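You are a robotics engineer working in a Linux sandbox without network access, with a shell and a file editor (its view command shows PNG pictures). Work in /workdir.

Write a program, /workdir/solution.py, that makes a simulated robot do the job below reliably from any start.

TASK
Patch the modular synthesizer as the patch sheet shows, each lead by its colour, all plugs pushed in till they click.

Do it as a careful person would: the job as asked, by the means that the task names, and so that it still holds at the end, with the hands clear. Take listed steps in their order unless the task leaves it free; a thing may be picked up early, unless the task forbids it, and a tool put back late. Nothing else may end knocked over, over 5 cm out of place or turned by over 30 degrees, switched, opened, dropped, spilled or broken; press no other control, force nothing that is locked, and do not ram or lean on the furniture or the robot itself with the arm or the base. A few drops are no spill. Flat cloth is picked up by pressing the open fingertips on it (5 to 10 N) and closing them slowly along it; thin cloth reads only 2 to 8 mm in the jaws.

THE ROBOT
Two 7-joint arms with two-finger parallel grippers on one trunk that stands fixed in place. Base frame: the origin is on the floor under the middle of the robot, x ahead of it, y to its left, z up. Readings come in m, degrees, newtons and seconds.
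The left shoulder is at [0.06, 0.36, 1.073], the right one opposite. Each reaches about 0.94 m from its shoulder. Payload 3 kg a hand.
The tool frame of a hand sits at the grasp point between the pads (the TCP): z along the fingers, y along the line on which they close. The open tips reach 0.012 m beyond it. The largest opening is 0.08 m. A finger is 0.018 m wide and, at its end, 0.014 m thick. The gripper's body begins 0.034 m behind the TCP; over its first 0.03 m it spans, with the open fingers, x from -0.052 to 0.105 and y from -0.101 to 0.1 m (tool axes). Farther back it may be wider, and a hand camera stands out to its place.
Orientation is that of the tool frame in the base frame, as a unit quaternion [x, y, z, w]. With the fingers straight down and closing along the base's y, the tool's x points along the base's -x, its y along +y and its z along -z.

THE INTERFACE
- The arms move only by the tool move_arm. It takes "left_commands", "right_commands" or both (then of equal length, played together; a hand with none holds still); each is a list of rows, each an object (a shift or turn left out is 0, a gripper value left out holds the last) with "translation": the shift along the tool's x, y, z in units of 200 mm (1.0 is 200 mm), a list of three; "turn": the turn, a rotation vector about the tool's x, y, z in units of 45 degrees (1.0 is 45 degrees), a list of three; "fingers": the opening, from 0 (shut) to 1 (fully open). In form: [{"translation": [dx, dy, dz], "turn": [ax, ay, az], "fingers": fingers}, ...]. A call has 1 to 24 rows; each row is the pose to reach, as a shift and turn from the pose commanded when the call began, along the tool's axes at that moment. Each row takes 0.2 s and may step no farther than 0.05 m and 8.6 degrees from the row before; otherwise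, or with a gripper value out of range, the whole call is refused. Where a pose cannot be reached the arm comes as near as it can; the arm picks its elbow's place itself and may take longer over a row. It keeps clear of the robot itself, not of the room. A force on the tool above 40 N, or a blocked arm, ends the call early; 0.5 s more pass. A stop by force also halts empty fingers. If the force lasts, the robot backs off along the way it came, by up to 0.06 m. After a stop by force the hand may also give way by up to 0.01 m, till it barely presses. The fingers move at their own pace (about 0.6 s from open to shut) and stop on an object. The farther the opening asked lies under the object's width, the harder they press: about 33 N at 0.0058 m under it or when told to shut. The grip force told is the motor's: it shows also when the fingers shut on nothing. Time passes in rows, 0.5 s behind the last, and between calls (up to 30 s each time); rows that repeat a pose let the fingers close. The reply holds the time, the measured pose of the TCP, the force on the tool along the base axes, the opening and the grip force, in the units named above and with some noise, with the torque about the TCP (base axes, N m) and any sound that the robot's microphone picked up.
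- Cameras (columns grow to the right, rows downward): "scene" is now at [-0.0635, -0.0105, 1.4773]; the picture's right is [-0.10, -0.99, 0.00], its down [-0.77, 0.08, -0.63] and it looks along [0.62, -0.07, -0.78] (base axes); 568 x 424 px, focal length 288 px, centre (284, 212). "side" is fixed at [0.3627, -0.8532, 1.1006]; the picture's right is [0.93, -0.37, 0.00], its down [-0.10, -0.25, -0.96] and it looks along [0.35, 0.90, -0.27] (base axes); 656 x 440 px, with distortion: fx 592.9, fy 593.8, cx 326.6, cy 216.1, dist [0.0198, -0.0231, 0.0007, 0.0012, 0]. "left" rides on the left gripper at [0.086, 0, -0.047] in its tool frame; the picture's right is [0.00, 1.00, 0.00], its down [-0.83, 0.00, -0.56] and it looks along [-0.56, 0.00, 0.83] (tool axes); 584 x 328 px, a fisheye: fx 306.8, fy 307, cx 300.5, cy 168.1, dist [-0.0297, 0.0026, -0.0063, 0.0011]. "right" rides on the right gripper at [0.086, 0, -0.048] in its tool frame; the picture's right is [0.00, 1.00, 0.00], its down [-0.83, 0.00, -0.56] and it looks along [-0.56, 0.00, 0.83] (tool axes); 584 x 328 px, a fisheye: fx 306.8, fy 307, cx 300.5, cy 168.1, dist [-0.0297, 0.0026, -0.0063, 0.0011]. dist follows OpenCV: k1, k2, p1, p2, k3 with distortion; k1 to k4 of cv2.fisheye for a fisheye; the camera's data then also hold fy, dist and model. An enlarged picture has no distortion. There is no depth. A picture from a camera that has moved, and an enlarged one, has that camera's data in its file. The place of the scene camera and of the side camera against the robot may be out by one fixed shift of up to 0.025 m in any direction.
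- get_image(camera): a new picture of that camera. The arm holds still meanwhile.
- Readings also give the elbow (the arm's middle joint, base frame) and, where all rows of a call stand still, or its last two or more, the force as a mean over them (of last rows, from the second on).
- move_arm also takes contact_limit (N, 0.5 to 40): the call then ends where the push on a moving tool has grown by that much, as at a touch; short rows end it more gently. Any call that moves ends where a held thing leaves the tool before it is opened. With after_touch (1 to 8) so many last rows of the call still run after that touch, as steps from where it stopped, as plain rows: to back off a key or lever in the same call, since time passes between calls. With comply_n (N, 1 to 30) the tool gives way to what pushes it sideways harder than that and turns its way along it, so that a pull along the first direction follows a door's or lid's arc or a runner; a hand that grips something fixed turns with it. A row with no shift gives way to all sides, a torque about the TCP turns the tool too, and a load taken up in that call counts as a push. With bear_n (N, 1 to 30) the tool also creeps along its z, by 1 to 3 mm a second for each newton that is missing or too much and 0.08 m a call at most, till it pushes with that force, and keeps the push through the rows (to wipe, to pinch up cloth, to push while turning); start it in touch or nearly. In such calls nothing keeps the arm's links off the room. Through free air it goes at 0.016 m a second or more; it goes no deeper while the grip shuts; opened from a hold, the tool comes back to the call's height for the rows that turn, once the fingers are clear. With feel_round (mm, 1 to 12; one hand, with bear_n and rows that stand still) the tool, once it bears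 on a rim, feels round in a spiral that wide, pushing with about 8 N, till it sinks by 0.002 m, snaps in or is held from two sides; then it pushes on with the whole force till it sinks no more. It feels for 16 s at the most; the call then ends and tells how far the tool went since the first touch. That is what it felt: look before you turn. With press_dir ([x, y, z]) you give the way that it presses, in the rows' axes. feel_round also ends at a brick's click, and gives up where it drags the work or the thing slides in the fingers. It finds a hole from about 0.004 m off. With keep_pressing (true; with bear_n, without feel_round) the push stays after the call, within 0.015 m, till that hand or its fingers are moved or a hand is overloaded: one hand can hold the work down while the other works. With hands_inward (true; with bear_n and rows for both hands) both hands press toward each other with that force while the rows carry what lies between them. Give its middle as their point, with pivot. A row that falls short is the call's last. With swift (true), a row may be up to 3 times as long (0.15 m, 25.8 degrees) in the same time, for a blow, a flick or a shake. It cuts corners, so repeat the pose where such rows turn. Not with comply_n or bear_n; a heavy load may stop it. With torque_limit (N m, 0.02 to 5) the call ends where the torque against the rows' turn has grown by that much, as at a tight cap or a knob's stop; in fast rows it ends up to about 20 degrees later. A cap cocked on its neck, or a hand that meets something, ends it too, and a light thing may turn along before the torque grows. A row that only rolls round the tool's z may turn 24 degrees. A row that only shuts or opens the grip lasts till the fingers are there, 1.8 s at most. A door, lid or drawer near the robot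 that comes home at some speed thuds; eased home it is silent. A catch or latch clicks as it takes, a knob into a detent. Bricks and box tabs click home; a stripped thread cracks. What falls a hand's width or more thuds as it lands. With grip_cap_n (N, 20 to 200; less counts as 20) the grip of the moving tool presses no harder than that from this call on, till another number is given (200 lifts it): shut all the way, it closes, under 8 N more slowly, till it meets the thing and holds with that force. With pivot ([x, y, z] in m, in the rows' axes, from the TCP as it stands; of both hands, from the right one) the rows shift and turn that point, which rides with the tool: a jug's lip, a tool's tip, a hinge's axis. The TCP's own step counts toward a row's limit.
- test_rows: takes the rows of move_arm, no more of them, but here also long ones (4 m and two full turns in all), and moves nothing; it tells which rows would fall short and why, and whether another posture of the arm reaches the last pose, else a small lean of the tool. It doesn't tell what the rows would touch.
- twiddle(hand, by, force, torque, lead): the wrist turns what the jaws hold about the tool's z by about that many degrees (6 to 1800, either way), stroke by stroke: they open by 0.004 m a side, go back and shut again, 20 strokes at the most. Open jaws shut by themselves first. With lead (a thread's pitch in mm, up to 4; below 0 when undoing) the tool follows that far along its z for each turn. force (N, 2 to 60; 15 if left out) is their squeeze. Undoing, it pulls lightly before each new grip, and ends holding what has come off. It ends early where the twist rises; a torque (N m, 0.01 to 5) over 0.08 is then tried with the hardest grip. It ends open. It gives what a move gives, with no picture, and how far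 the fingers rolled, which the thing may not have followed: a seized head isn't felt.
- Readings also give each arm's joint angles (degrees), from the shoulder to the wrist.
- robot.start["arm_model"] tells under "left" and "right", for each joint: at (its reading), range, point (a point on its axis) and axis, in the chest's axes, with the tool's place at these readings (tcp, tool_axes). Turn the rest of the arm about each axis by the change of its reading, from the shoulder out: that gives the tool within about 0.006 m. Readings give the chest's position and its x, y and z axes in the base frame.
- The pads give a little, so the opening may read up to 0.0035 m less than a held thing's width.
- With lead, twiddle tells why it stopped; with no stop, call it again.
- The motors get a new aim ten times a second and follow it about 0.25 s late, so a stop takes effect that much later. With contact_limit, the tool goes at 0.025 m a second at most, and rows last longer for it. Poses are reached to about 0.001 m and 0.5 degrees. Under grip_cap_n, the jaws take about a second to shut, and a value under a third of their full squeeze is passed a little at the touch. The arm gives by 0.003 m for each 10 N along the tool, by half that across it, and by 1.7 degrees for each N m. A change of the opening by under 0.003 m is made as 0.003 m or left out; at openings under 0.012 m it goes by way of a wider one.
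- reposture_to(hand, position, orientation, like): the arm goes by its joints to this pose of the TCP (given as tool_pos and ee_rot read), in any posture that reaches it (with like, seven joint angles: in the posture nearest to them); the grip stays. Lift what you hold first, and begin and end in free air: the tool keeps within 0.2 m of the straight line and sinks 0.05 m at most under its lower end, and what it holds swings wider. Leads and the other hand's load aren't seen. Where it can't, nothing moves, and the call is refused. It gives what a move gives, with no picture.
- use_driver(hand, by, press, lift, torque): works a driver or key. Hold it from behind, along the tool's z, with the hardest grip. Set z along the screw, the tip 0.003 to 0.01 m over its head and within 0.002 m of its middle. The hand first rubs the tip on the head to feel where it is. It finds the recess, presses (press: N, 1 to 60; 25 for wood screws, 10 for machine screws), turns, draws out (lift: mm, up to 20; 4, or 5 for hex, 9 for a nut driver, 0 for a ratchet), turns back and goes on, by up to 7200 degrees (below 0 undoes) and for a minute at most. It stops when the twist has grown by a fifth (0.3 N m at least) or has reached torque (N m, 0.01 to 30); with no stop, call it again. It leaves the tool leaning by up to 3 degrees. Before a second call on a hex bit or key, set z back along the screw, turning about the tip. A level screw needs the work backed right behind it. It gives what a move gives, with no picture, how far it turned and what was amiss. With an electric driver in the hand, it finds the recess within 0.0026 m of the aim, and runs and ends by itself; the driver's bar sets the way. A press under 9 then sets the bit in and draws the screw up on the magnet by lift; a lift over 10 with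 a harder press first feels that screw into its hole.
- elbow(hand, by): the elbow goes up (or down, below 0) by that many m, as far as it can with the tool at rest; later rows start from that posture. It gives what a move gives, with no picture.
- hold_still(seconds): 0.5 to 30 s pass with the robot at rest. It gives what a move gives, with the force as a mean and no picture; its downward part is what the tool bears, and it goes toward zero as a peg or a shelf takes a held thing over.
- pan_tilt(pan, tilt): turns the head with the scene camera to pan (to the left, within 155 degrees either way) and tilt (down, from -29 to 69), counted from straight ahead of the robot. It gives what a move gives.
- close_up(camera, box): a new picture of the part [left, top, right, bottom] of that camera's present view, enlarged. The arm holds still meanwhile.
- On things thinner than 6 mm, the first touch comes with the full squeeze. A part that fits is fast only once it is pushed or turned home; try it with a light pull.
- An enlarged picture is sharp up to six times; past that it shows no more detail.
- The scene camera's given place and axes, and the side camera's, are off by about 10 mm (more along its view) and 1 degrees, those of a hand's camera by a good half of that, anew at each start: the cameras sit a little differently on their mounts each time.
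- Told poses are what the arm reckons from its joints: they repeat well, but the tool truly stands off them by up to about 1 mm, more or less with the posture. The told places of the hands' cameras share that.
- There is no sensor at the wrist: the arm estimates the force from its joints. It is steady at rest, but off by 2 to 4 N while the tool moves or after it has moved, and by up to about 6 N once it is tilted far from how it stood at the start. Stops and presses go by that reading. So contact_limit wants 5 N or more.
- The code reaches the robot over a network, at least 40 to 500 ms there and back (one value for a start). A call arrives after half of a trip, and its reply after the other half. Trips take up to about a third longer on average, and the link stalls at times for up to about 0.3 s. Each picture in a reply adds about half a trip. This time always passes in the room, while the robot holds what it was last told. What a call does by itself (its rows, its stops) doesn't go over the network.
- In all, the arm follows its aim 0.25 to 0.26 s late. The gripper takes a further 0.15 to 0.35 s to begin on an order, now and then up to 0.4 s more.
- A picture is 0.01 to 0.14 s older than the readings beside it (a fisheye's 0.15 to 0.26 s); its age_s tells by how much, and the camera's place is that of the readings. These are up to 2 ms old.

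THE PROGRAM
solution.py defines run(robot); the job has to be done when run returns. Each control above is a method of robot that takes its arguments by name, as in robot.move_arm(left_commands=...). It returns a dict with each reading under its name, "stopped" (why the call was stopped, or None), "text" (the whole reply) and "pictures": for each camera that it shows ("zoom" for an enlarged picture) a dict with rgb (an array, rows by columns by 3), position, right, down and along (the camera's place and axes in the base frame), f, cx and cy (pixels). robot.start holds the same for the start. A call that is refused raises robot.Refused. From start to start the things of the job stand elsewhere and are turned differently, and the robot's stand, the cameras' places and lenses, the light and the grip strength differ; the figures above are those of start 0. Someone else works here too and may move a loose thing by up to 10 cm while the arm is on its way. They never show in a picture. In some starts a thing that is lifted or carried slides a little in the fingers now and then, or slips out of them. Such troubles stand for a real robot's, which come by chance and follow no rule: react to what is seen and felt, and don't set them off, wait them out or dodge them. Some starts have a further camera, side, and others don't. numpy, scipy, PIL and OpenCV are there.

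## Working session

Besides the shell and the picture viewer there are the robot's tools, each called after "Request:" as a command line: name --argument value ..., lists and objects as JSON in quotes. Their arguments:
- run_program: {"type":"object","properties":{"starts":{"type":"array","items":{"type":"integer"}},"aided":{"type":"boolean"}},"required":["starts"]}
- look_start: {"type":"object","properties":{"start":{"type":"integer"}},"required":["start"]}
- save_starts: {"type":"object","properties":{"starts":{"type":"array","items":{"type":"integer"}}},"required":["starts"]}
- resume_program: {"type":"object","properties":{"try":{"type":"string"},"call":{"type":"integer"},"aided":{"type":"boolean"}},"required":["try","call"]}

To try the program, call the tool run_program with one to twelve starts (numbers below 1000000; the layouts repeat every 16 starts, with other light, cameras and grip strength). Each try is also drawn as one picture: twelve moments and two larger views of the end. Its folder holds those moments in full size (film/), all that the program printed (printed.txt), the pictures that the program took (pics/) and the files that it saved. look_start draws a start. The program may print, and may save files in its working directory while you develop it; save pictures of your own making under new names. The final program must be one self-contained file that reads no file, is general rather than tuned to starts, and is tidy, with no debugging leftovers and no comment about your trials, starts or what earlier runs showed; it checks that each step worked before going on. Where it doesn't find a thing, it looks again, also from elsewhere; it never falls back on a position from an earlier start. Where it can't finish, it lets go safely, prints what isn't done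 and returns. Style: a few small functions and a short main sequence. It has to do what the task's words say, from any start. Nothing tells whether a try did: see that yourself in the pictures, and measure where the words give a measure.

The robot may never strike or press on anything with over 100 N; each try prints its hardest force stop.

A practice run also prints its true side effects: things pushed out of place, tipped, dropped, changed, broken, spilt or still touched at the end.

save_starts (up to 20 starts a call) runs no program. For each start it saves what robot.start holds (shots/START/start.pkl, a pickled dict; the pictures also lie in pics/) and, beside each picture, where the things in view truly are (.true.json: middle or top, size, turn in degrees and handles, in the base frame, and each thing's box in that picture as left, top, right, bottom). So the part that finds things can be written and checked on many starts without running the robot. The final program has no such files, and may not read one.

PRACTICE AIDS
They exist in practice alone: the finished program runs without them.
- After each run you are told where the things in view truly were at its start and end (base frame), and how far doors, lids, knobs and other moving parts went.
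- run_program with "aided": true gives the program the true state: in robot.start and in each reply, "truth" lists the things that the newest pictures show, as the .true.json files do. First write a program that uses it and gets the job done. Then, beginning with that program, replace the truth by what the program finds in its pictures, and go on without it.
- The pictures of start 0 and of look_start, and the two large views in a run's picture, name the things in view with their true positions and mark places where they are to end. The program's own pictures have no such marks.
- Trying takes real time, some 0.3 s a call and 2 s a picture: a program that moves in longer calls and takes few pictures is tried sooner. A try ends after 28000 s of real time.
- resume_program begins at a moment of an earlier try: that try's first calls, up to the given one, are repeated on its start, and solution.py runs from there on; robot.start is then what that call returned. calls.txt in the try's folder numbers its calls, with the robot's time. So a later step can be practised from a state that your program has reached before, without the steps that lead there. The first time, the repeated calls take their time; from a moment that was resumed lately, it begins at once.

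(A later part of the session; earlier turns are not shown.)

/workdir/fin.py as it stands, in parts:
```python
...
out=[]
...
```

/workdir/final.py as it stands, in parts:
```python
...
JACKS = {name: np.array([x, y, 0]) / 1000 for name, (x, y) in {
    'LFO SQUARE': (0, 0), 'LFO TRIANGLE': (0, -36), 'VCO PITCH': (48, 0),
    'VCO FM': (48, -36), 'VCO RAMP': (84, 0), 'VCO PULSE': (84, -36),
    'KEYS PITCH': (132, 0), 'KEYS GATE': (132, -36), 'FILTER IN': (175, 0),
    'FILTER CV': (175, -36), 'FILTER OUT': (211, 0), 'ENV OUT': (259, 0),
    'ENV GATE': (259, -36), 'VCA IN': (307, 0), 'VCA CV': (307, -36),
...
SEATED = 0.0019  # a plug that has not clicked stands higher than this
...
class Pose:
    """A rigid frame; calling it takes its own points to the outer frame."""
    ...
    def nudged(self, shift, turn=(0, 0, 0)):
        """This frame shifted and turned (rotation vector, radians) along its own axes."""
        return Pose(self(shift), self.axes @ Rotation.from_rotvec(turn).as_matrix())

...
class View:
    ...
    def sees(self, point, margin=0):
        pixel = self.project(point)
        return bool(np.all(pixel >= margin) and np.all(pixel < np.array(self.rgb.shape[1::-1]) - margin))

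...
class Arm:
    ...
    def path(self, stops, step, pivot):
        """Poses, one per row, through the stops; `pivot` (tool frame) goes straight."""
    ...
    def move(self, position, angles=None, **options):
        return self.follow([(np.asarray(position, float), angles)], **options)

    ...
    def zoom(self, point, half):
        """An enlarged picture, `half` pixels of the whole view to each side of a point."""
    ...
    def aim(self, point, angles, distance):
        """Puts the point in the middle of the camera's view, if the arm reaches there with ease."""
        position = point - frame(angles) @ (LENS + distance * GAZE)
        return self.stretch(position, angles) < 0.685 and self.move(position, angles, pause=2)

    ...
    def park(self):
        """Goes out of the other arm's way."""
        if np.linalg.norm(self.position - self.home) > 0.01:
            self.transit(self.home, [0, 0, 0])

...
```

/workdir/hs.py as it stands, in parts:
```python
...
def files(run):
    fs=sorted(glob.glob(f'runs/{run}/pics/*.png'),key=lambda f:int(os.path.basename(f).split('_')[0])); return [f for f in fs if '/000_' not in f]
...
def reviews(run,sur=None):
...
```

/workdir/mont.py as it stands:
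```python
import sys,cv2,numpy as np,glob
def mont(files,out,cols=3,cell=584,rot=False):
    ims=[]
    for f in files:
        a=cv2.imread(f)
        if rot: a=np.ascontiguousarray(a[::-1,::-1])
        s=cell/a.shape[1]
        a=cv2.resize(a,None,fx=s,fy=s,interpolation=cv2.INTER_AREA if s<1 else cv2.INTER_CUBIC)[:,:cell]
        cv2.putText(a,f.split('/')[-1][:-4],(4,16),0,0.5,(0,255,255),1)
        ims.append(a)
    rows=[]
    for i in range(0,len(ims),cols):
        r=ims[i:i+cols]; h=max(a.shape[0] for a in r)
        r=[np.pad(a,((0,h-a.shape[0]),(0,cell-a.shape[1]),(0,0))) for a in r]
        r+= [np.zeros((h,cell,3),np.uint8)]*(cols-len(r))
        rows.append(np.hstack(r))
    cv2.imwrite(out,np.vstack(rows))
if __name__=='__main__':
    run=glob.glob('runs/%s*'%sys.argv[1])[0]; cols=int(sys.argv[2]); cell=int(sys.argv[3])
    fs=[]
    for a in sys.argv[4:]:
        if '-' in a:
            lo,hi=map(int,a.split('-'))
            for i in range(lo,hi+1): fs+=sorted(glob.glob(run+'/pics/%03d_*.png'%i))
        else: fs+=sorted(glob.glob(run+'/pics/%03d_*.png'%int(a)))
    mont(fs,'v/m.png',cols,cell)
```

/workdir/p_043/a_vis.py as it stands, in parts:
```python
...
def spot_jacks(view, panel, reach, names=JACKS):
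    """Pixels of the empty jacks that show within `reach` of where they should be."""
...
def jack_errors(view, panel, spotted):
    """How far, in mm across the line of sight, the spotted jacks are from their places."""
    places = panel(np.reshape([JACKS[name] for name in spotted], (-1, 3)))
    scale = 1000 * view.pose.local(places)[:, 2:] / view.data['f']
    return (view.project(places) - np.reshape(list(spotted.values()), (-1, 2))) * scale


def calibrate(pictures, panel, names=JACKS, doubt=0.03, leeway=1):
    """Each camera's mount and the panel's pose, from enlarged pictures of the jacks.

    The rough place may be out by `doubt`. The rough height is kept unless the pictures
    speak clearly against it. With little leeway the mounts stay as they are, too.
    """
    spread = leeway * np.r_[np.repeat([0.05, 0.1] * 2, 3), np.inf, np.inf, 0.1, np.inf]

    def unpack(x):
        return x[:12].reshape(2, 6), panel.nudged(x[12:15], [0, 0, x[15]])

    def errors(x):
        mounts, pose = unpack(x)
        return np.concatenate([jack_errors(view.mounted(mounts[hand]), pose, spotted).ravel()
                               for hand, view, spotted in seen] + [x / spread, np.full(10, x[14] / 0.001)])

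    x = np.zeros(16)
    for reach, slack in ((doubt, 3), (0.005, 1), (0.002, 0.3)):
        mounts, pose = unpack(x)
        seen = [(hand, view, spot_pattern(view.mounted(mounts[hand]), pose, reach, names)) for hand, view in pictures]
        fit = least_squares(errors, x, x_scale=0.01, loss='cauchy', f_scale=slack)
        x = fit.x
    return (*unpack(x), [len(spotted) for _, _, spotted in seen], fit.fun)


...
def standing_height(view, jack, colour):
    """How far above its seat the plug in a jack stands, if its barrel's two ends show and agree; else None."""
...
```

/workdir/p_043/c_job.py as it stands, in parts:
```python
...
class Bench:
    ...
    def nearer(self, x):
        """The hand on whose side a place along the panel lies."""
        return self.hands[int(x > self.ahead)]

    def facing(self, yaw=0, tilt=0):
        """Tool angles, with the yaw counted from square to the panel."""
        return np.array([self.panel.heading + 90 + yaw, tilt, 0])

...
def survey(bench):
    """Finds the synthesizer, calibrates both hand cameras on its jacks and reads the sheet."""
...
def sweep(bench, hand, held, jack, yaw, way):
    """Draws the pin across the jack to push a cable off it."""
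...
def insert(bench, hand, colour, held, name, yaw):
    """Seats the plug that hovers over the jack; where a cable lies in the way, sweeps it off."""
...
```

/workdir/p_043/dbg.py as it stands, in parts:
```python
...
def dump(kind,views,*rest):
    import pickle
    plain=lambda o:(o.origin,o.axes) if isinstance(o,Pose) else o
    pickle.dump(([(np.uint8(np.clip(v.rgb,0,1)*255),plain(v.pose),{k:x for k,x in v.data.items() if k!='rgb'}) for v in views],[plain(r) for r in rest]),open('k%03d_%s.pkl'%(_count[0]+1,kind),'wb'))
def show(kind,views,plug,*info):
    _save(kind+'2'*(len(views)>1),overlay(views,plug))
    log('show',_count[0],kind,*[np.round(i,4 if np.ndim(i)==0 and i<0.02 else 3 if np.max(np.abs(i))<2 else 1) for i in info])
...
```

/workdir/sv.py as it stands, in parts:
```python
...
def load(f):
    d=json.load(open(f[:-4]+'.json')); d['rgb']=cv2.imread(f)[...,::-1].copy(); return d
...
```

```bash
cd /workdir && cp final_043.py solution.py && grep -n "def sight_jack" -A14 p/c_job.py && grep -n "^def review" -A34 p/c_job.py && grep -n "^def standing_height" -A12 p/*.py | cut -c1-200 && python3 fv.py 043_start152 'VCA OUT,MAIN IN' && ls runs/043_start152/pics | grep png | sort -n | tail -3 && python3 mont.py 043_start152 3 500 $(ls runs/043_start152/pics | grep png | sort -n | tail -3 | cut -d_ -f1)
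```

```text
543:def sight_jack(bench, hand, name):
544-    """The jack's place (panel frame) as this hand's camera sees it and its neighbours from close by."""
545-    view = hand.zoom(bench.panel(JACKS[name]), 110)
546-    spotted = spot_jacks(view, bench.panel, 0.004, bench.free_jacks)
547-
548-    def errors(shift):
549-        return np.r_[jack_errors(view, bench.panel.nudged(shift), spotted).ravel(), shift / [0.01, 0.01, 0.003]]
550-
551-    shift = least_squares(errors, np.zeros(3), x_scale=0.001, loss='cauchy', f_scale=0.2).x
552-    log('jack', name, name in spotted, len(spotted), shift * 1000)
553-    return JACKS[name] + shift
554-
555-
556-def sweep(bench, hand, held, jack, yaw, way):
557-    """Draws the pin across the jack to push a cable off it."""
653:def review(bench, colours):
654-    """Looks at these leads' jacks from several sides and notes which are empty and how high the plugs stand."""
655-    wanted = {name: colour for colour in colours for name in bench.patch[colour]}
656-    heights = {}
657-    for yaw, name in product((0, 35, -35, 18, -18), sorted(wanted, key=lambda name: JACKS[name][0])):
658-        if name in heights and not SEATED / 2 < median_low(heights[name]) < np.inf:
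659-            continue
660-        hand, point = bench.nearer(JACKS[name][0]), bench.panel(JACKS[name] + [0.02, 0, 0.008])
661-        bench.other(hand).park()
662-        if hand.position[2] < bench.level + 0.15 or np.linalg.norm(hand.position - point) > 0.25:
663-            hand.move(point + bench.panel.axes @ [0, -0.1, 0.18], bench.facing(0, 20), opening=0)
664-        if hand.aim(point, bench.facing(yaw, 20), 0.23):
665-            view = hand.zoom(point, 80)
666-            found = {other: standing_height(view, bench.panel(JACKS[other]), wanted[other])
667-                     for other in wanted if view.sees(bench.panel(JACKS[other]), 40)}
668-            found.update(dict.fromkeys(spot_jacks(view, bench.panel, 0.002, wanted), np.inf))
669-            dump('inspect', [view], bench.panel, dict(wanted)); _save('inspect', view.rgb)
670-            log('inspect', _count[0], name, yaw, {k: v and round(v * 1000, 1) for k, v in found.items()})
671-            for other in found:
672-                if found[other] is not None:
673-                    heights.setdefault(other, []).append(found[other])
674-    for name, seen in heights.items():
675-        if name in bench.plugged and max(seen) < np.inf:
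676-            seen.append(bench.plugged[name])  # one odd look does not outweigh a click
677-        bench.plugged[name] = median_low(seen)
678-    bench.plugged = {name: height for name, height in bench.plugged.items() if height < np.inf}
679-    log('note unseen', set(wanted) - set(heights)) if set(wanted) - set(heights) else None
680-
681-
682-def unplug(bench, colour, name):
683-    """Pulls out the plug that stands in a jack; gives the hand and the plug's pose in it."""
684-    hand = bench.nearer(JACKS[name][0])
685-    position, angles = upright(bench, PLUGGING_GRIP, JACKS[name] + [0, 0, bench.plugged[name] - PIN])
686-    bench.other(hand).park()
687-    hand.move(position + bench.panel.axes @ [0, -0.04, 0.13], angles, opening=0.021)
p/a_vis.py:99:def standing_height(view, jack, colour):
p/a_vis.py-100-    """How far above its seat the plug in a jack stands, if its barrel's two ends show and agree; else None."""
p/a_vis.py-101-    toward, step, tints = unit((view.pose.origin - jack) * [1, 1, 0]), 0.0004, tint(view.rgb, colour)
p/a_vis.py-102-    middle = Pose(jack, np.c_[np.cross(UP, toward), UP, toward])
p/a_vis.py-103-    front = view.flatten(middle.nudged([0, 0, PLUG_RADIUS]), [-0.003, -0.002], [0.003, 0.04], step, tints).mean(1) > 0.6
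p/a_vis.py-104-    wide = view.flatten(middle, [-0.008, 0], [0.008, 0.045], step, tints).sum(1) * step > 0.0095
p/a_vis.py-105-    feet = [row * step - 0.002 for row in range(35) if front[row:row + 8].all() and front[row:row + 55].mean() > 0.6]
p/a_vis.py-106-    top = step * (46 + np.argmin(np.r_[wide[50:], False])) - BARREL
p/a_vis.py-107-    return (feet[0] + top) / 2 if feet and wide[50] and abs(top - feet[0]) < 0.0021 else None
043_start152 max 2.0 {'ENV OUT': [], 'VCA CV': [1.6, 0.0, 0.6, 1.8, 1.2, 1.6, 0.4, 0.0], 'VCA OUT': [1.8, 0.6, 1.2, 1.2, 2.2, 0.8, 0.6, 1.6, 2.0, 0.4, 0.8, 1.2], 'MAIN IN': [2.6, 2.6, 1.0, 1.6, 3.0, 1.4, 0.6, 2.4, 2.4, 2.6, 0.6, 0.8, 2.0, 2.0]}
2236_zoom.png
2241_zoom.png
2243_zoom.png
```

View /workdir/v/m.png

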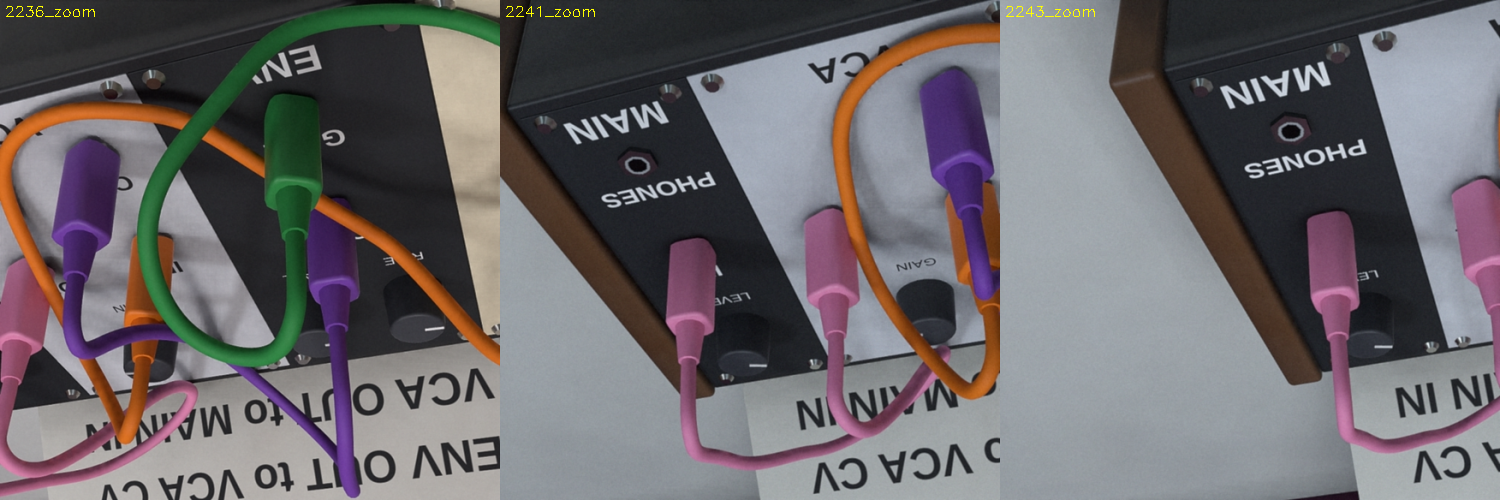

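```bash
cd /workdir && python3 - <<'E'
import re
v=open('p/a_vis.py').read()
new='''def panel_shift(view, panel, reach, names):
    """How far the panel seems shifted in a picture, going by those of these empty jacks that show."""
    spotted = spot_jacks(view, panel, reach, names)

    def errors(shift):
        return np.r_[jack_errors(view, panel.nudged(shift), spotted).ravel(), shift / [0.01, 0.01, 0.003]]

    return least_squares(errors, np.zeros(3), x_scale=0.001, loss='cauchy', f_scale=0.2).x


def calibrate('''
assert v.count('def calibrate(')==1
open('p/a_vis.py','w').write(v.replace('def calibrate(',new))
c=open('p/c_job.py').read()
a=c.index("    spotted = spot_jacks(view, bench.panel, 0.004, bench.free_jacks)"); b=c.index("def sweep(")
c=c[:a]+"    return JACKS[name] + panel_shift(view, bench.panel, 0.004, bench.free_jacks)\n\n\n"+c[b:]
a=c.index("def review("); b=c.index("    for name, seen in heights.items():")
c=c[:a]+'''def plug_heights(bench, view, wanted):
    """How far the wanted plugs that show stand above their seats; infinite for an empty jack.

    The camera's place may be out by as much as an unclicked plug stands high, so the level is
    taken from the empty jacks in the same picture, or else from the other plugs.
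    """
    shift = panel_shift(view, bench.panel, 0.006, bench.free_jacks)
    panel = bench.panel.nudged(shift)
    heights = {name: standing_height(view, panel(JACKS[name]), colour)
               for colour, names in bench.patch.items() for name in names
               if (name in wanted or name in bench.plugged) and view.sees(panel(JACKS[name]), 40)}
    heights = {name: height for name, height in heights.items() if height is not None}
    level = max(0, median_low(heights.values())) if len(heights) > 1 and not shift.any() else 0
    found = {name: height - level for name, height in heights.items() if name in wanted}
    return {**found, **dict.fromkeys(spot_jacks(view, panel, 0.002, wanted), np.inf)}


def review(bench, colours):
    """Looks at these leads' jacks from several sides and notes which are empty and how high the plugs stand."""
    wanted = sorted((name for colour in colours for name in bench.patch[colour]), key=lambda name: JACKS[name][0])
    heights = {}
    for yaw, name in product((0, 35, -35, 18, -18), wanted):
        if name in heights and not SEATED / 2 < median_low(heights[name]) < np.inf:
            continue
        hand, point = bench.nearer(JACKS[name][0]), bench.panel(JACKS[name] + [0.02, 0, 0.008])
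        bench.other(hand).park()
        if hand.position[2] < bench.level + 0.15 or np.linalg.norm(hand.position - point) > 0.25:
            hand.move(point + bench.panel.axes @ [0, -0.1, 0.18], bench.facing(0, 20), opening=0)
        if hand.aim(point, bench.facing(yaw, 20), 0.23):
            for other, height in plug_heights(bench, hand.zoom(point, 80), wanted).items():
                heights.setdefault(other, []).append(height)
    log('inspect', {k: np.round(np.multiply(v, 1000), 1).tolist() for k, v in heights.items()})
'''+c[b:]
open('p/c_job.py','w').write(c)
E
python3 fin.py && diff final_043.py final.py | head -120
cat > hs2.py <<'E'
# old and new readings in all review views
import sys,glob,os,pickle,types,numpy as np,sv,hs
from multiprocessing import Pool
S=sv.S
PATCH={'yellow':['KEYS PITCH','VCO PITCH'],'green':['KEYS GATE','ENV GATE'],'red':['VCO RAMP','FILTER IN'],'blue':['LFO TRIANGLE','FILTER CV'],'orange':['FILTER OUT','VCA IN'],'purple':['ENV OUT','VCA CV'],'pink':['VCA OUT','MAIN IN']}
col={n:c for c in PATCH for n in PATCH[c]}
CAL=pickle.load(open('cal.pkl','rb'))
def one(run):
    store,m,p,gains=CAL[run]; panel=S.Pose(*p); out=[]
    bench=types.SimpleNamespace(panel=panel,patch=PATCH,plugged=dict.fromkeys(col,0),free_jacks=list(S.JACKS))
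    for f,v in hs.reviews(run,(gains,m,panel,PATCH,0,0)):
        if abs(v.data['f']-975)>60: continue
        new=S.plug_heights(bench,v,list(col)); sh=S.panel_shift(v,panel,0.006,S.JACKS)
        for n in col:
            if v.sees(panel(S.JACKS[n]),40):
                old=S.standing_height(v,panel(S.JACKS[n]),col[n])
                if old is not None or new.get(n,np.inf)<np.inf: out.append((run,os.path.basename(f)[:-9],n,old,new.get(n),sh))
    return out
if __name__=='__main__':
    with Pool(2) as P: R=sum(P.map(one,list(CAL),1),[])
    pickle.dump(R,open('hs2.pkl','wb'))
E
python3 -c "
import json;print(json.load(open('/workdir/runs/043_start152/pics/500_zoom.json'))['f'])"; python3 - <<'E'
import sys; sys.path.insert(0,'/workdir')
import hs; print(hs.survey(hs.files('043_start151'))[3])
E
```

```text
211a212,221
> def panel_shift(view, panel, reach, names):
>     """How far the panel seems shifted in a picture, going by those of these empty jacks that show."""
>     spotted = spot_jacks(view, panel, reach, names)
> 
>     def errors(shift):
>         return np.r_[jack_errors(view, panel.nudged(shift), spotted).ravel(), shift / [0.01, 0.01, 0.003]]
> 
>     return least_squares(errors, np.zeros(3), x_scale=0.001, loss='cauchy', f_scale=0.2).x
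> 
> 
1075,1081c1085
<     spotted = spot_jacks(view, bench.panel, 0.004, bench.free_jacks)
< 
<     def errors(shift):
<         return np.r_[jack_errors(view, bench.panel.nudged(shift), spotted).ravel(), shift / [0.01, 0.01, 0.003]]
< 
<     shift = least_squares(errors, np.zeros(3), x_scale=0.001, loss='cauchy', f_scale=0.2).x
<     return JACKS[name] + shift
---
>     return JACKS[name] + panel_shift(view, bench.panel, 0.004, bench.free_jacks)
1174a1179,1195
> def plug_heights(bench, view, wanted):
>     """How far the wanted plugs that show stand above their seats; infinite for an empty jack.
> 
>     The camera's place may be out by as much as an unclicked plug stands high, so the level is
>     taken from the empty jacks in the same picture, or else from the other plugs.
>     """
>     shift = panel_shift(view, bench.panel, 0.006, bench.free_jacks)
>     panel = bench.panel.nudged(shift)
>     heights = {name: standing_height(view, panel(JACKS[name]), colour)
>                for colour, names in bench.patch.items() for name in names
>                if (name in wanted or name in bench.plugged) and view.sees(panel(JACKS[name]), 40)}
>     heights = {name: height for name, height in heights.items() if height is not None}
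>     level = max(0, median_low(heights.values())) if len(heights) > 1 and not shift.any() else 0
>     found = {name: height - level for name, height in heights.items() if name in wanted}
>     return {**found, **dict.fromkeys(spot_jacks(view, panel, 0.002, wanted), np.inf)}
> 
> 
1177c1198
<     wanted = {name: colour for colour in colours for name in bench.patch[colour]}
---
>     wanted = sorted((name for colour in colours for name in bench.patch[colour]), key=lambda name: JACKS[name][0])
1179c1200
<     for yaw, name in product((0, 35, -35, 18, -18), sorted(wanted, key=lambda name: JACKS[name][0])):
---
>     for yaw, name in product((0, 35, -35, 18, -18), wanted):
1187,1193c1208,1209
<             view = hand.zoom(point, 80)
<             found = {other: standing_height(view, bench.panel(JACKS[other]), wanted[other])
<                      for other in wanted if view.sees(bench.panel(JACKS[other]), 40)}
<             found.update(dict.fromkeys(spot_jacks(view, bench.panel, 0.002, wanted), np.inf))
<             for other in found:
<                 if found[other] is not None:
<                     heights.setdefault(other, []).append(found[other])
---
>             for other, height in plug_heights(bench, hand.zoom(point, 80), wanted).items():
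>                 heights.setdefault(other, []).append(height)
1051.6
{'blue': ['LFO TRIANGLE', 'FILTER CV'], 'yellow': ['VCO PITCH', 'KEYS PITCH'], 'red': ['VCO RAMP', 'FILTER IN'], 'green': ['KEYS GATE', 'ENV GATE'], 'orange': ['FILTER OUT', 'VCA IN'], 'purple': ['ENV OUT', 'VCA CV'], 'pink': ['VCA OUT', 'MAIN IN']}
```

```bash
cd /workdir && sed -i "s/abs(v.data\['f'\]-975)>60/abs(v.data['f']-1050)>60/" hs2.py && OMP_NUM_THREADS=1 OPENBLAS_NUM_THREADS=1 timeout 570 python3 hs2.py; cat > hs3.py <<'E'
import pickle,numpy as np
R=pickle.load(open('hs2.pkl','rb'))
for tag,sel in (('152',lambda r:r[0].endswith('t152')),('others',lambda r:not r[0].endswith('t152'))):
    Q=[r for r in R if sel(r)]
    o=np.array([r[3] for r in Q if r[3] is not None])*1000; n=np.array([r[4] for r in Q if r[4] is not None and r[4]<1])*1000
    for t,a in (('old',o),('new',n)): print(tag,t,len(a),np.percentile(a,[0,1,50,90,99,100]).round(1),'>=0.95:',(a>=0.95).sum(),'>=1.9:',(a>=1.9).sum())
for r in R:
    if r[4] is not None and r[4]>=0.0014: print(r[:3],r[3] and round(r[3]*1000,1),round(r[4]*1000,1),(r[5]*1000).round(1))
E
python3 hs3.py | head -50
```

```text
152 old 765 [-2.  -1.2  1.4  2.8  3.2  4. ] >=0.95: 473 >=1.9: 282
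152 new 756 [-2.  -1.5  0.4  1.   1.2  1.6] >=0.95: 77 >=1.9: 0
others old 2027 [-2.8 -1.6 -0.2  0.4  1.   5.6] >=0.95: 36 >=1.9: 2
others new 2055 [-2.8 -1.4 -0.2  0.2  0.8  5.6] >=0.95: 18 >=1.9: 1
('039_start130', '544', 'VCA IN') 1.4 1.4 [-0.1  0.1  0. ]
('039_start134', '773', 'ENV GATE') 5.6 5.6 [0. 0. 0.]
('042_start143', '878', 'KEYS PITCH') 1.8 1.4 [0.  0.4 0. ]
('042_start147', '255', 'FILTER OUT') 1.6 1.4 [-0.   0.2  0. ]
('042_start147', '264', 'FILTER OUT') 1.6 1.6 [-0.   0.3  0. ]
('043_start152', '507', 'MAIN IN') 2.0 1.4 [-0.7  1.3  0.1]
('043_start152', '509', 'VCA OUT') 3.0 1.4 [0.4 2.  0.8]
('043_start152', '546', 'VCA OUT') 3.0 1.6 [0.5 2.2 0.6]
('043_start152', '546', 'MAIN IN') 3.2 1.4 [0.5 2.2 0.6]
('043_start152', '583', 'VCA OUT') 3.0 1.6 [0.3 2.2 0.5]
('043_start152', '583', 'MAIN IN') 3.2 1.4 [0.3 2.2 0.5]
('043_start154', '796', 'MAIN IN') None 1.4 [ 0.3 -0.1 -0. ]
```

```bash
cd /workdir && python3 - <<'E'
import pickle,numpy as np
for r in pickle.load(open('hs2.pkl','rb')):
    if r[0]=='042_start147' and r[2] in('FILTER OUT','FILTER IN','VCA IN'): print(r[1:3],r[3] and round(r[3]*1000,1),r[4] and round(r[4]*1000,1),(r[5]*1000).round(1))
E
python3 hs.py 042_start147 'FILTER OUT' 20 | cut -c1-60; cp v/m.png v/a.png; ls runs/042_start147/pics | grep png | sort -n | awk -F_ '$1>=225 && $1<=270' | tr '\n' ' '; sed -n 195,228p runs/042_start147/calls.txt | tr '\n' ';'; python3 mont.py 042_start147 6 260 232-268; python3 -c "
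import cv2,numpy as np
a,b=cv2.imread('v/a.png'),cv2.imread('v/m.png'); w=max(a.shape[1],b.shape[1]); cv2.imwrite('v/m.png',np.vstack([np.pad(x,((0,0),(0,w-x.shape[1]),(0,0))) for x in (a,b)]))"
```

```text
('153', 'FILTER IN') -0.4 0.0 [-0.3 -0.4 -0.1]
('255', 'FILTER IN') 0.2 0.0 [-0.   0.2  0. ]
('255', 'FILTER OUT') 1.6 1.4 [-0.   0.2  0. ]
('257', 'VCA IN') -0.4 -0.2 [-0.2 -0.1 -0.2]
('259', 'FILTER IN') -0.4 -0.8 [0.1 0.4 0. ]
('259', 'FILTER OUT') 1.2 1.2 [0.1 0.4 0. ]
('261', 'FILTER IN') 0.0 0.0 [-0.5 -0.1  0.2]
('261', 'FILTER OUT') 1.0 1.0 [-0.5 -0.1  0.2]
('261', 'VCA IN') -0.4 -0.4 [-0.5 -0.1  0.2]
('264', 'FILTER IN') -0.2 -0.4 [-0.   0.3  0. ]
('264', 'FILTER OUT') 1.6 1.6 [-0.   0.3  0. ]
('266', 'FILTER IN') -0.4 None [-0.3  0.1  0.2]
('266', 'FILTER OUT') 1.2 1.2 [-0.3  0.1  0.2]
('366', 'FILTER IN') -0.4 -0.2 [-0.3 -0.4 -0.1]
('462', 'VCA IN') 0.0 0.0 [-0.1 -0.1 -0. ]
('656', 'FILTER IN') -0.8 -0.4 [-0.2 -0.6 -0.1]
('656', 'FILTER OUT') 0.2 0.6 [-0.2 -0.6 -0.1]
('757', 'FILTER OUT') -0.2 -0.2 [0. 0. 0.]
('765', 'FILTER OUT') 0.4 0.4 [0. 0. 0.]
('780', 'FILTER IN') -1.2 -1.2 [0. 0. 0.]
('780', 'FILTER OUT') 0.2 0.2 [0. 0. 0.]
('785', 'FILTER OUT') 1.0 0.6 [0. 0. 0.]
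('785', 'VCA IN') 0.4 0.0 [0. 0. 0.]
[0.7642 0.1848 0.794 ] -91.74057276234011 [[ 0.0009 -0.0006 
 [ 0.      0.0033 -0.0037  0.0038 -0.0087 -0.0022]] [6, 11, 
153 None {'FILTER CV': [-0.4, 0.3], 'FILTER OUT': [-0.3, 0.4
255 1.6 {'ENV OUT': [-0.1, -0.2], 'ENV GATE': [-0.0, -0.2]}
259 1.2 {'ENV OUT': [0.3, -0.2], 'ENV GATE': [0.3, -0.2]}
261 1.0 {'FILTER CV': [-0.4, 0.2], 'ENV OUT': [-0.3, 0.0], '
264 1.6 {'ENV OUT': [0.0, -0.2], 'ENV GATE': [0.1, -0.2]}
266 1.2 {'FILTER CV': [-0.4, -0.1], 'ENV OUT': [-0.4, -0.2],
656 0.2 {'FILTER CV': [-0.2, 0.4]}
757 -0.2 {}
765 0.4 {}
780 0.2 {}
785 1.0 {}
234_zoom.png 235_zoom.png 243_zoom.png 244_zoom.png 252_zoom.png 255_zoom.png 257_zoom.png 259_zoom.png 261_zoom.png 264_zoom.png 266_zoom.png 195 378.3 s move_arm;196 378.7 s close_up;197 379.3 s close_up;198 381.9 s move_arm;199 386.4 s reposture_to;200 389.6 s move_arm;201 395.4 s move_arm;202 396.5 s move_arm;203 398.0 s move_arm;204 398.4 s close_up;205 398.9 s close_up;206 400.9 s move_arm;207 402.4 s move_arm;208 403.6 s move_arm;209 405.7 s move_arm;210 407.0 s move_arm;211 409.7 s move_arm;212 410.1 s close_up;213 416.1 s move_arm;214 417.8 s move_arm;215 418.2 s close_up;216 420.3 s move_arm;217 420.7 s close_up;218 423.2 s move_arm;219 423.5 s close_up;220 427.0 s move_arm;221 427.3 s close_up;222 430.4 s move_arm;223 430.9 s close_up;224 433.4 s move_arm;225 433.7 s close_up;226 435.2 s move_arm;227 437.8 s reposture_to;228 439.9 s reposture_to;
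```

View /workdir/v/m.png

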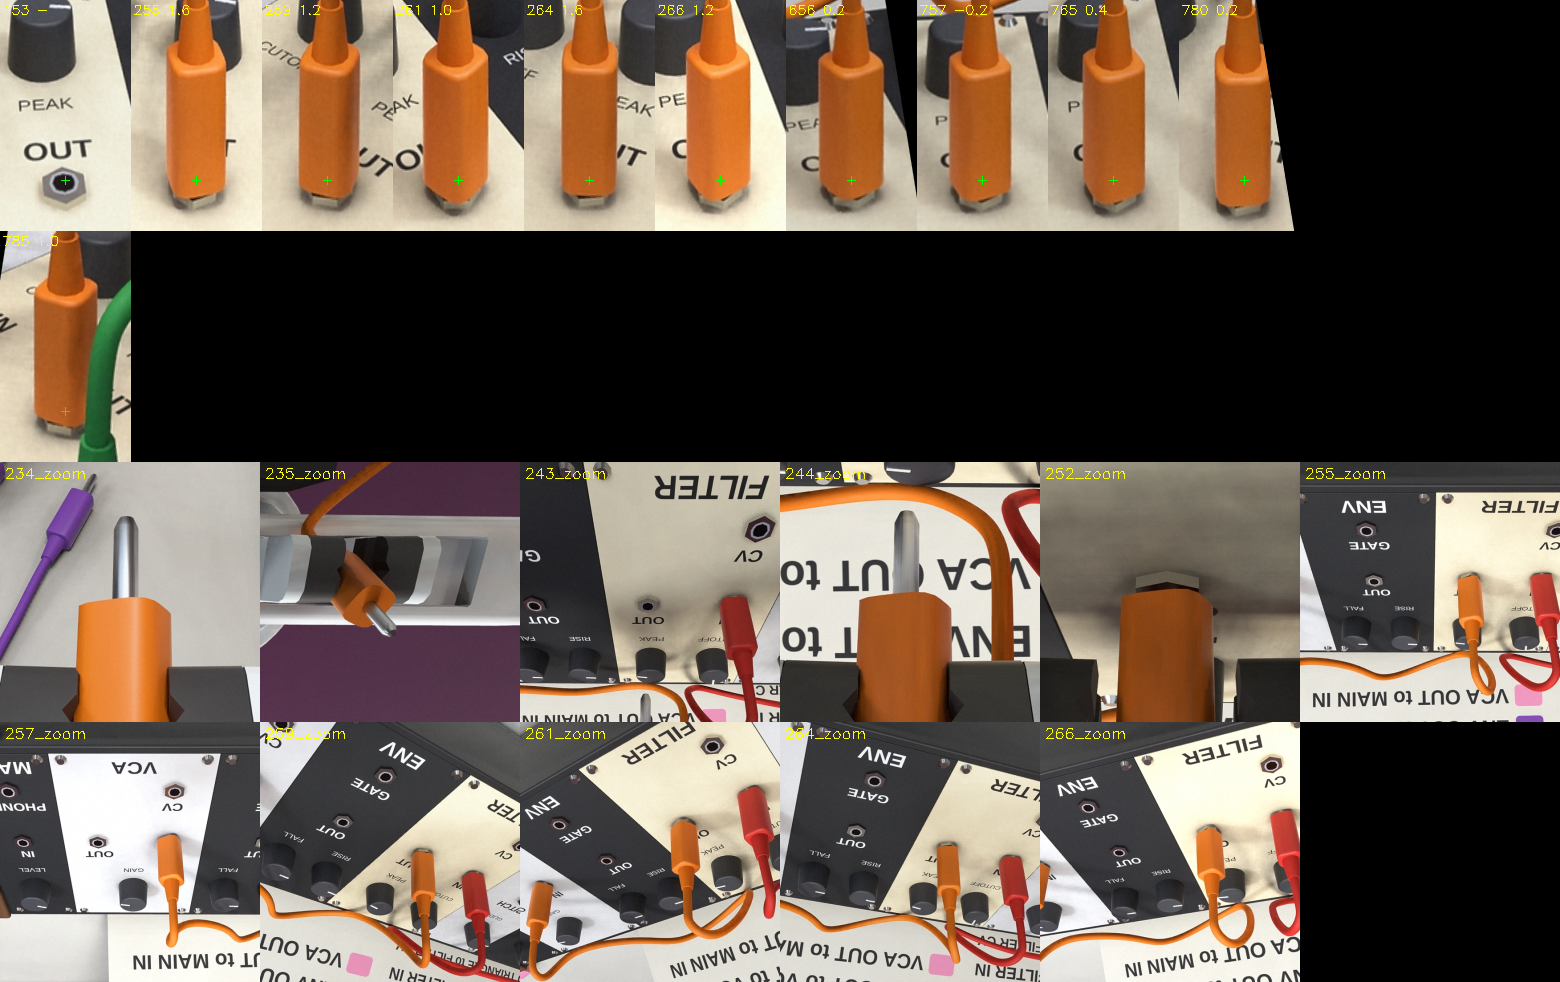

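```bash
cd /workdir && grep -n "^def push_home" -A28 p/c_job.py; grep -h "^gap\|^pushed\|^push\|^seat" runs/039_start1*/log.txt | head -5; cat > t201.py <<'E'

def run(robot):
    def brief(tag,r):
        extra=[l for l in r['text'].split('\n') if not l.startswith(('left_','right_','chest','head','time','left joints','right joints'))]
        print(tag,r['right_tool_pos'],r['right_contact_force'],r['right_width'],r['left_width'],r['left_tool_pos'],r['left_contact_force'],[e[:150] for e in extra][:3])
    def truth(n):
        r=robot.get_image(camera='scene'); r2=robot.get_image(camera=n)
        print('   ',[(t.get('name'),t.get('middle')) for q in (r2,) for t in q['truth'] if 'plug' in t.get('name','') and t['middle'][2]>0.79])
    r=robot.start; brief('start',r)
    n='right' if r['right_tool_pos'][2]<r['left_tool_pos'][2] else 'left'
    R=Rotation.from_quat(r[n+'_ee_rot']).as_matrix()
    def go(rows,**k):
        r=robot.move_arm(**{n+'_commands':rows},**k); brief('move',r); return r
    def down(mm,steps=3): return go([{'translation':(R.T@[0,0,-mm/1000*(i+1)/steps]/0.2).tolist()} for i in range(steps)])
    truth(n)
    go([{'fingers':0}]); truth(n)
    down(3); truth(n); down(3); truth(n); down(2); truth(n)
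    down(-6.5); truth(n)
    go([{'fingers':0.018/0.08}]); truth(n)
E
cat final.py t201.py > solution.py
```

```text
586:def push_home(bench, hand, colour, held, jack, mouth):
587-    """Pushes till the plug clicks and stays seated when let go; between pushes it may align itself in the hole."""
588-    slant = -0.15 * unit((mouth - hand.shoulder) * [1, 1, 0]) - UP  # the arm gives up and outward
589-    hand.clicked = False
590-    for beyond in (0.012, 0.014, 0.017):
591-        hand.follow([(mouth - 0.01 * UP, None), (mouth - 0.01 * UP + beyond * slant, None)], step=0.003, pressing=True)
592-        log('push', hand.clicked, bench.panel.axes.T @ (hand.tool.origin - mouth) * 1000, hand.force)
593-        hand.move(hand.tool.origin - 0.0005 * UP, pressing=True, pause=1)
594-        if hand.clicked:
595-            hand.grip(0.018)
596-        shoulder = hand.tool(measure_held(hand, colour, held, pin_shows=False).origin)
597-        gap = (bench.panel.local(shoulder) - jack)[2]
598-        log('gap', round(gap * 1000, 1), hand.force)
599-        if hand.clicked and gap < 0.0012:
600-            return True
601-        if not hand.clicked and gap > 0.009:
602-            break
603-        hand.grip(0.016)
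604-        hand.move(hand.position + np.clip(shoulder - hand.tool(held.origin), 0, 0.008)[2] * UP)
605-        hand.grip(0)
606-        check_hold(hand)
607-        mouth = np.r_[hand.tool.origin[:2], mouth[2]]
608-    return False
609-
610-
611-def lead_across(bench, hand, name):
612-    """The colour of the cable that covers most of a jack, or None."""
613-    view, plane = hand.zoom(bench.panel(JACKS[name]), 60), bench.panel.nudged(JACKS[name] + 0.003 * UP)
614-    cables = {colour: blacked_out(view, tint(view.rgb, colour), bench.standing_plugs()) for colour in COLOURS}grep: runs/039_start1*/log.txt: No such file or directory
```

Request:
resume_program --try "042_start147" --call 212 --aided true

```text
start 147: the program crashed; ended at 412 s after 2 calls; force stops 0; side effects: none; picture: runs/045_start147/film.png
truly, at the start (base frame, m): yellow patch lead middle [0.638, 0.265, 0.743]; yellow plug middle [0.63, 0.172, 0.745], turned -49.0 degrees; yellow plug middle [0.587, 0.182, 0.745], turned -156.0 degrees; green patch lead middle [0.613, -0.315, 0.743]; green plug middle [0.611, -0.218, 0.745], turned 28.0 degrees; green plug middle [0.654, -0.228, 0.745], turned 128.0 degrees; red patch lead middle [0.787, 0.37, 0.743]; red plug middle [0.791, 0.275, 0.745], turned -151.0 degrees; red plug middle [0.748, 0.283, 0.745], turned -151.0 degrees; blue patch lead middle [0.629, 0.36, 0.743]; blue plug middle [0.606, 0.267, 0.745], turned -68.0 degrees; blue plug middle [0.567, 0.288, 0.745], turned -68.0 degrees; orange patch lead middle [0.673, -0.414, 0.743]; orange plug middle [0.647, -0.322, 0.745], turned 142.0 degrees; orange plug middle [0.691, -0.32, 0.745], turned 43.0 degrees; purple patch lead middle [0.526, -0.023, 0.743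]
truly, at the end (base frame, m): yellow patch lead middle [0.638, 0.265, 0.743]; yellow plug middle [0.63, 0.172, 0.745], turned -49.0 degrees; yellow plug middle [0.587, 0.182, 0.745], turned -161.0 degrees; green patch lead middle [0.613, -0.315, 0.743]; green plug middle [0.611, -0.218, 0.745], turned 28.0 degrees; green plug middle [0.654, -0.228, 0.745], turned 128.0 degrees; red patch lead middle [0.802, 0.039, 0.82]; red plug middle [0.758, 0.011, 0.804], turned 2.0 degrees; red plug middle [0.761, 0.101, 0.803], turned -27.0 degrees; blue patch lead middle [0.61, 0.367, 0.743]; blue plug middle [0.606, 0.269, 0.745], turned -29.0 degrees; blue plug middle [0.567, 0.287, 0.745], turned -48.0 degrees; orange patch lead middle [0.795, -0.061, 0.821]; orange plug middle [0.757, -0.025, 0.805], turned -161.0 degrees; orange plug middle [0.754, -0.122, 0.804], turned 24.0 degrees; purple patch lead middle [0.526, -0.023, 0.743]
start [0.7589, -0.0258, 0.8151] [0.6, 1.5, 0.8] 0.0183 0.0223 [0.4599, 0.4198, 1.0598] [1.6, -0.2, 0.6] ['5.46 times; it has an f, cx and cy of its own']
Traceback (most recent call last):
  File "solution.py", line 1355, in run
    truth(n)
    ~~~~~^^^
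  File "solution.py", line 1348, in truth
    print('   ',[(t.get('name'),t.get('middle')) for q in (r2,) for t in q['truth'] if 'plug' in t.get('name','') and t['middle'][2]>0.79])
                                                                                                                      ~^^^^^^^^^^
KeyError: 'middle'
```

```bash
cd /workdir && f=$(ls shots/*/pics/*scene*.true.json | head -1); head -c 600 $f; echo; cat runs/039_start1*/printed.txt | head -3; ls runs/039_start128 | grep -v "^d[0-9]\|^k[0-9]"; cat lg.sh; sed -i "s/    print('   ',.*/    print('   ',[(t.get('name'),t.get('middle') or t.get('top') or t) for t in r2['truth'] if 'orange plug' in t.get('name','') or 'red plug' in t.get('name','')])/" t201.py; cat final.py t201.py > solution.py
```

```text
{"time_s": 0.0, "things": [{"name": "yellow patch lead", "centre": [0.679, 0.228, 0.743], "corners": [[0.666, 0.155, 0.745], [0.718, 0.269, 0.742], [0.689, 0.287, 0.742], [0.627, 0.175, 0.745]], "top_z": 0.745, "box": [181, 181, 218, 199]}, {"name": "yellow plug", "centre": [0.656, 0.135, 0.745], "size": [0.011, 0.011, 0.048], "yaw": -68.0, "tilt": 90, "foot_top_z": [0.74, 0.751], "box": [218, 189, 231, 194]}, {"name": "yellow plug", "centre": [0.617, 0.155, 0.745], "size": [0.011, 0.011, 0.048], "yaw": -167.0, "tilt": 90, "foot_top_z": [0.74, 0.751], "box": [212, 197, 224, 203]}, {"name": "gr
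All plugs are in.
All plugs are in.
All plugs are in.
calls.txt
film
film.png
pics
printed.txt
solution.py
# condensed log
for r in "$@"; do echo "######## $r"; grep -v '^    ok\|^scene\|^show.*pick\|^\[\|^search\|^grasp\|^short\|^spot\|^calib\|^seated' runs/$r/log.txt | cut -c1-150 | awk '!(/^show/ && prev ~ /^poke/) {print} {prev=$0}'; done
```

Request:
resume_program --try "042_start147" --call 212 --aided true

```text
start 147: the program ran to its end; ended at 428 s after 20 calls; force stops 0; side effects: none; picture: runs/046_start147/film.png
truly, at the start (base frame, m): yellow patch lead middle [0.638, 0.265, 0.743]; yellow plug middle [0.63, 0.172, 0.745], turned -49.0 degrees; yellow plug middle [0.587, 0.182, 0.745], turned -156.0 degrees; green patch lead middle [0.613, -0.315, 0.743]; green plug middle [0.611, -0.218, 0.745], turned 28.0 degrees; green plug middle [0.654, -0.228, 0.745], turned 128.0 degrees; red patch lead middle [0.787, 0.37, 0.743]; red plug middle [0.791, 0.275, 0.745], turned -151.0 degrees; red plug middle [0.748, 0.283, 0.745], turned -151.0 degrees; blue patch lead middle [0.629, 0.36, 0.743]; blue plug middle [0.606, 0.267, 0.745], turned -68.0 degrees; blue plug middle [0.567, 0.288, 0.745], turned -68.0 degrees; orange patch lead middle [0.673, -0.414, 0.743]; orange plug middle [0.647, -0.322, 0.745], turned 142.0 degrees; orange plug middle [0.691, -0.32, 0.745], turned 43.0 degrees; purple patch lead middle [0.526, -0.023, 0.743]
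truly, at the end (base frame, m): yellow patch lead middle [0.638, 0.265, 0.743]; yellow plug middle [0.63, 0.172, 0.745], turned -49.0 degrees; yellow plug middle [0.587, 0.182, 0.745], turned -161.0 degrees; green patch lead middle [0.613, -0.315, 0.743]; green plug middle [0.611, -0.218, 0.745], turned 28.0 degrees; green plug middle [0.654, -0.228, 0.745], turned 128.0 degrees; red patch lead middle [0.802, 0.039, 0.82]; red plug middle [0.758, 0.011, 0.804], turned 3.0 degrees; red plug middle [0.761, 0.101, 0.803], turned -26.0 degrees; blue patch lead middle [0.61, 0.367, 0.743]; blue plug middle [0.606, 0.269, 0.745], turned -29.0 degrees; blue plug middle [0.567, 0.287, 0.745], turned -48.0 degrees; orange patch lead middle [0.795, -0.061, 0.821]; orange plug middle [0.757, -0.025, 0.804], turned -161.0 degrees; orange plug middle [0.754, -0.122, 0.804], turned 24.0 degrees; purple patch lead middle [0.526, -0.023, 0.743]
 [0.757, -0.025, 0.805], 'size': [0.011, 0.011, 0.048], 'yaw': -161.0, 'tilt': 1, 'foot_top_z': [0.781, 0.829]}), ('orange plug', {'name': 'orange plug', 'centre': [0.754, -0.122, 0.804], 'size': [0.011, 0.011, 0.048], 'yaw': 24.0, 'tilt': 0, 'foot_top_z': [0.779, 0.828]})]
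move [0.7589, -0.0257, 0.8141] [-1.6, 0.1, 7.3] 0.0113 0.0223 [0.4594, 0.4196, 1.0599] [1.6, 0.1, 0.6] []
    [('red plug', {'name': 'red plug', 'centre': [0.758, 0.011, 0.803], 'size': [0.011, 0.011, 0.048], 'yaw': 2.0, 'tilt': 0, 'foot_top_z': [0.779, 0.828]}), ('red plug', {'name': 'red plug', 'centre': [0.761, 0.101, 0.803], 'size': [0.011, 0.011, 0.048], 'yaw': -27.0, 'tilt': 0, 'foot_top_z': [0.779, 0.828]}), ('orange plug', {'name': 'orange plug', 'centre': [0.757, -0.025, 0.804], 'size': [0.011, 0.011, 0.048], 'yaw': -161.0, 'tilt': 1, 'foot_top_z': [0.78, 0.828]}), ('orange plug', {'name': 'orange plug', 'centre': [0.754, -0.122, 0.804], 'size': [0.011, 0.011, 0.048], 'yaw': 24.0, 'tilt': 0, 'foot_top_z': [0.779, 0.828]})]
move [0.7589, -0.0257, 0.814] [1.2, 2.3, -1.2] 0.0113 0.0223 [0.4598, 0.4196, 1.0598] [1.6, -0.1, 0.7] []
    [('red plug', {'name': 'red plug', 'centre': [0.758, 0.011, 0.803], 'size': [0.011, 0.011, 0.048], 'yaw': 3.0, 'tilt': 0, 'foot_top_z': [0.779, 0.828]}), ('red plug', {'name': 'red plug', 'centre': [0.761, 0.101, 0.803], 'size': [0.011, 0.011, 0.048], 'yaw': -27.0, 'tilt': 0, 'foot_top_z': [0.779, 0.828]}), ('orange plug', {'name': 'orange plug', 'centre': [0.758, -0.025, 0.804], 'size': [0.011, 0.011, 0.048], 'yaw': -161.0, 'tilt': 1, 'foot_top_z': [0.78, 0.828]}), ('orange plug', {'name': 'orange plug', 'centre': [0.754, -0.122, 0.804], 'size': [0.011, 0.011, 0.048], 'yaw': 24.0, 'tilt': 0, 'foot_top_z': [0.779, 0.828]})]
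move [0.7589, -0.0257, 0.814] [0.5, 1.5, 0.0] 0.0183 0.0223 [0.4597, 0.4196, 1.0598] [1.5, -0.1, 0.5] []
    [('red plug', {'name': 'red plug', 'centre': [0.758, 0.011, 0.804], 'size': [0.011, 0.011, 0.048], 'yaw': 3.0, 'tilt': 1, 'foot_top_z': [0.779, 0.828]}), ('red plug', {'name': 'red plug', 'centre': [0.761, 0.101, 0.803], 'size': [0.011, 0.011, 0.048], 'yaw': -26.0, 'tilt': 0, 'foot_top_z': [0.779, 0.828]}), ('orange plug', {'name': 'orange plug', 'centre': [0.757, -0.025, 0.804], 'size': [0.011, 0.011, 0.048], 'yaw': -161.0, 'tilt': 1, 'foot_top_z': [0.78, 0.828]}), ('orange plug', {'name': 'orange plug', 'centre': [0.754, -0.122, 0.804], 'size': [0.011, 0.011, 0.048], 'yaw': 24.0, 'tilt': 0, 'foot_top_z': [0.779, 0.828]})]
```

```bash
cd /workdir && grep -v "^    " runs/046_start147/printed.txt | cut -c1-220; grep -o "'centre': \[0.75[78], -0.025, [0-9.]*\], 'size': [^}]*" runs/046_start147/printed.txt | sed "s/'size.*'tilt/tilt/"; ls runs/*/log.txt | tail -40 | tr '\n' ' '; for f in runs/03[0-8]*/log.txt; do grep -h -B1 "^gap" $f | paste - - - 2>/dev/null; done | grep "push True" | awk '{for(i=1;i<=NF;i++) if($i=="gap") print $(i+1)}' | sort -n | uniq -c | awk '{printf "%s:%s ",$2,$1}'
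```

```text
start [0.759, -0.0258, 0.8153] [0.6, 1.5, 0.8] 0.0183 0.0223 [0.4597, 0.4196, 1.0598] [1.6, -0.2, 0.6] ['5.46 times; it has an f, cx and cy of its own']
move [0.759, -0.0258, 0.8154] [0.6, 1.5, 0.9] 0.0113 0.0223 [0.4597, 0.4196, 1.0598] [1.7, 0.1, 0.7] []
move [0.759, -0.0258, 0.8154] [0.1, 1.3, 0.8] 0.0113 0.0223 [0.4597, 0.4196, 1.0598] [1.6, 0.2, 0.8] []
move [0.759, -0.0258, 0.8154] [-1.0, 0.3, 5.7] 0.0113 0.0223 [0.4595, 0.4196, 1.0599] [1.4, -0.2, 0.8] []
move [0.7589, -0.0257, 0.8141] [-1.6, 0.1, 7.3] 0.0113 0.0223 [0.4594, 0.4196, 1.0599] [1.6, 0.1, 0.6] []
move [0.7589, -0.0257, 0.814] [1.2, 2.3, -1.2] 0.0113 0.0223 [0.4598, 0.4196, 1.0598] [1.6, -0.1, 0.7] []
move [0.7589, -0.0257, 0.814] [0.5, 1.5, 0.0] 0.0183 0.0223 [0.4597, 0.4196, 1.0598] [1.5, -0.1, 0.5] []
'centre': [0.757, -0.025, 0.805], tilt': 1, 'foot_top_z': [0.781, 0.829]
'centre': [0.757, -0.025, 0.805], tilt': 1, 'foot_top_z': [0.781, 0.829]
'centre': [0.757, -0.025, 0.805], tilt': 1, 'foot_top_z': [0.781, 0.829]
'centre': [0.757, -0.025, 0.805], tilt': 1, 'foot_top_z': [0.781, 0.829]
'centre': [0.757, -0.025, 0.804], tilt': 1, 'foot_top_z': [0.78, 0.828]
'centre': [0.758, -0.025, 0.804], tilt': 1, 'foot_top_z': [0.78, 0.828]
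'centre': [0.757, -0.025, 0.804], tilt': 1, 'foot_top_z': [0.78, 0.828]
runs/028_start54/log.txt runs/028_start55/log.txt runs/028_start58/log.txt runs/028_start59/log.txt runs/028_start61/log.txt runs/028_start62/log.txt runs/028_start63/log.txt runs/029_start44/log.txt runs/030_start64/log.txt runs/030_start65/log.txt runs/030_start66/log.txt runs/030_start67/log.txt runs/030_start68/log.txt runs/030_start69/log.txt runs/030_start70/log.txt runs/030_start71/log.txt runs/030_start72/log.txt runs/030_start73/log.txt runs/030_start74/log.txt runs/030_start75/log.txt runs/032_start86/log.txt runs/033_start76/log.txt runs/034_start76/log.txt runs/035_start76/log.txt runs/036_start102/log.txt runs/036_start105/log.txt runs/036_start108/log.txt runs/036_start118/log.txt runs/036_start121/log.txt runs/036_start88/log.txt runs/036_start89/log.txt runs/036_start90/log.txt runs/036_start91/log.txt runs/036_start92/log.txt runs/036_start93/log.txt runs/036_start95/log.txt runs/037_start105/log.txt runs/038_start105/log.txt runs/040_start134/log.txt runs/041_start134/log.txt 
```

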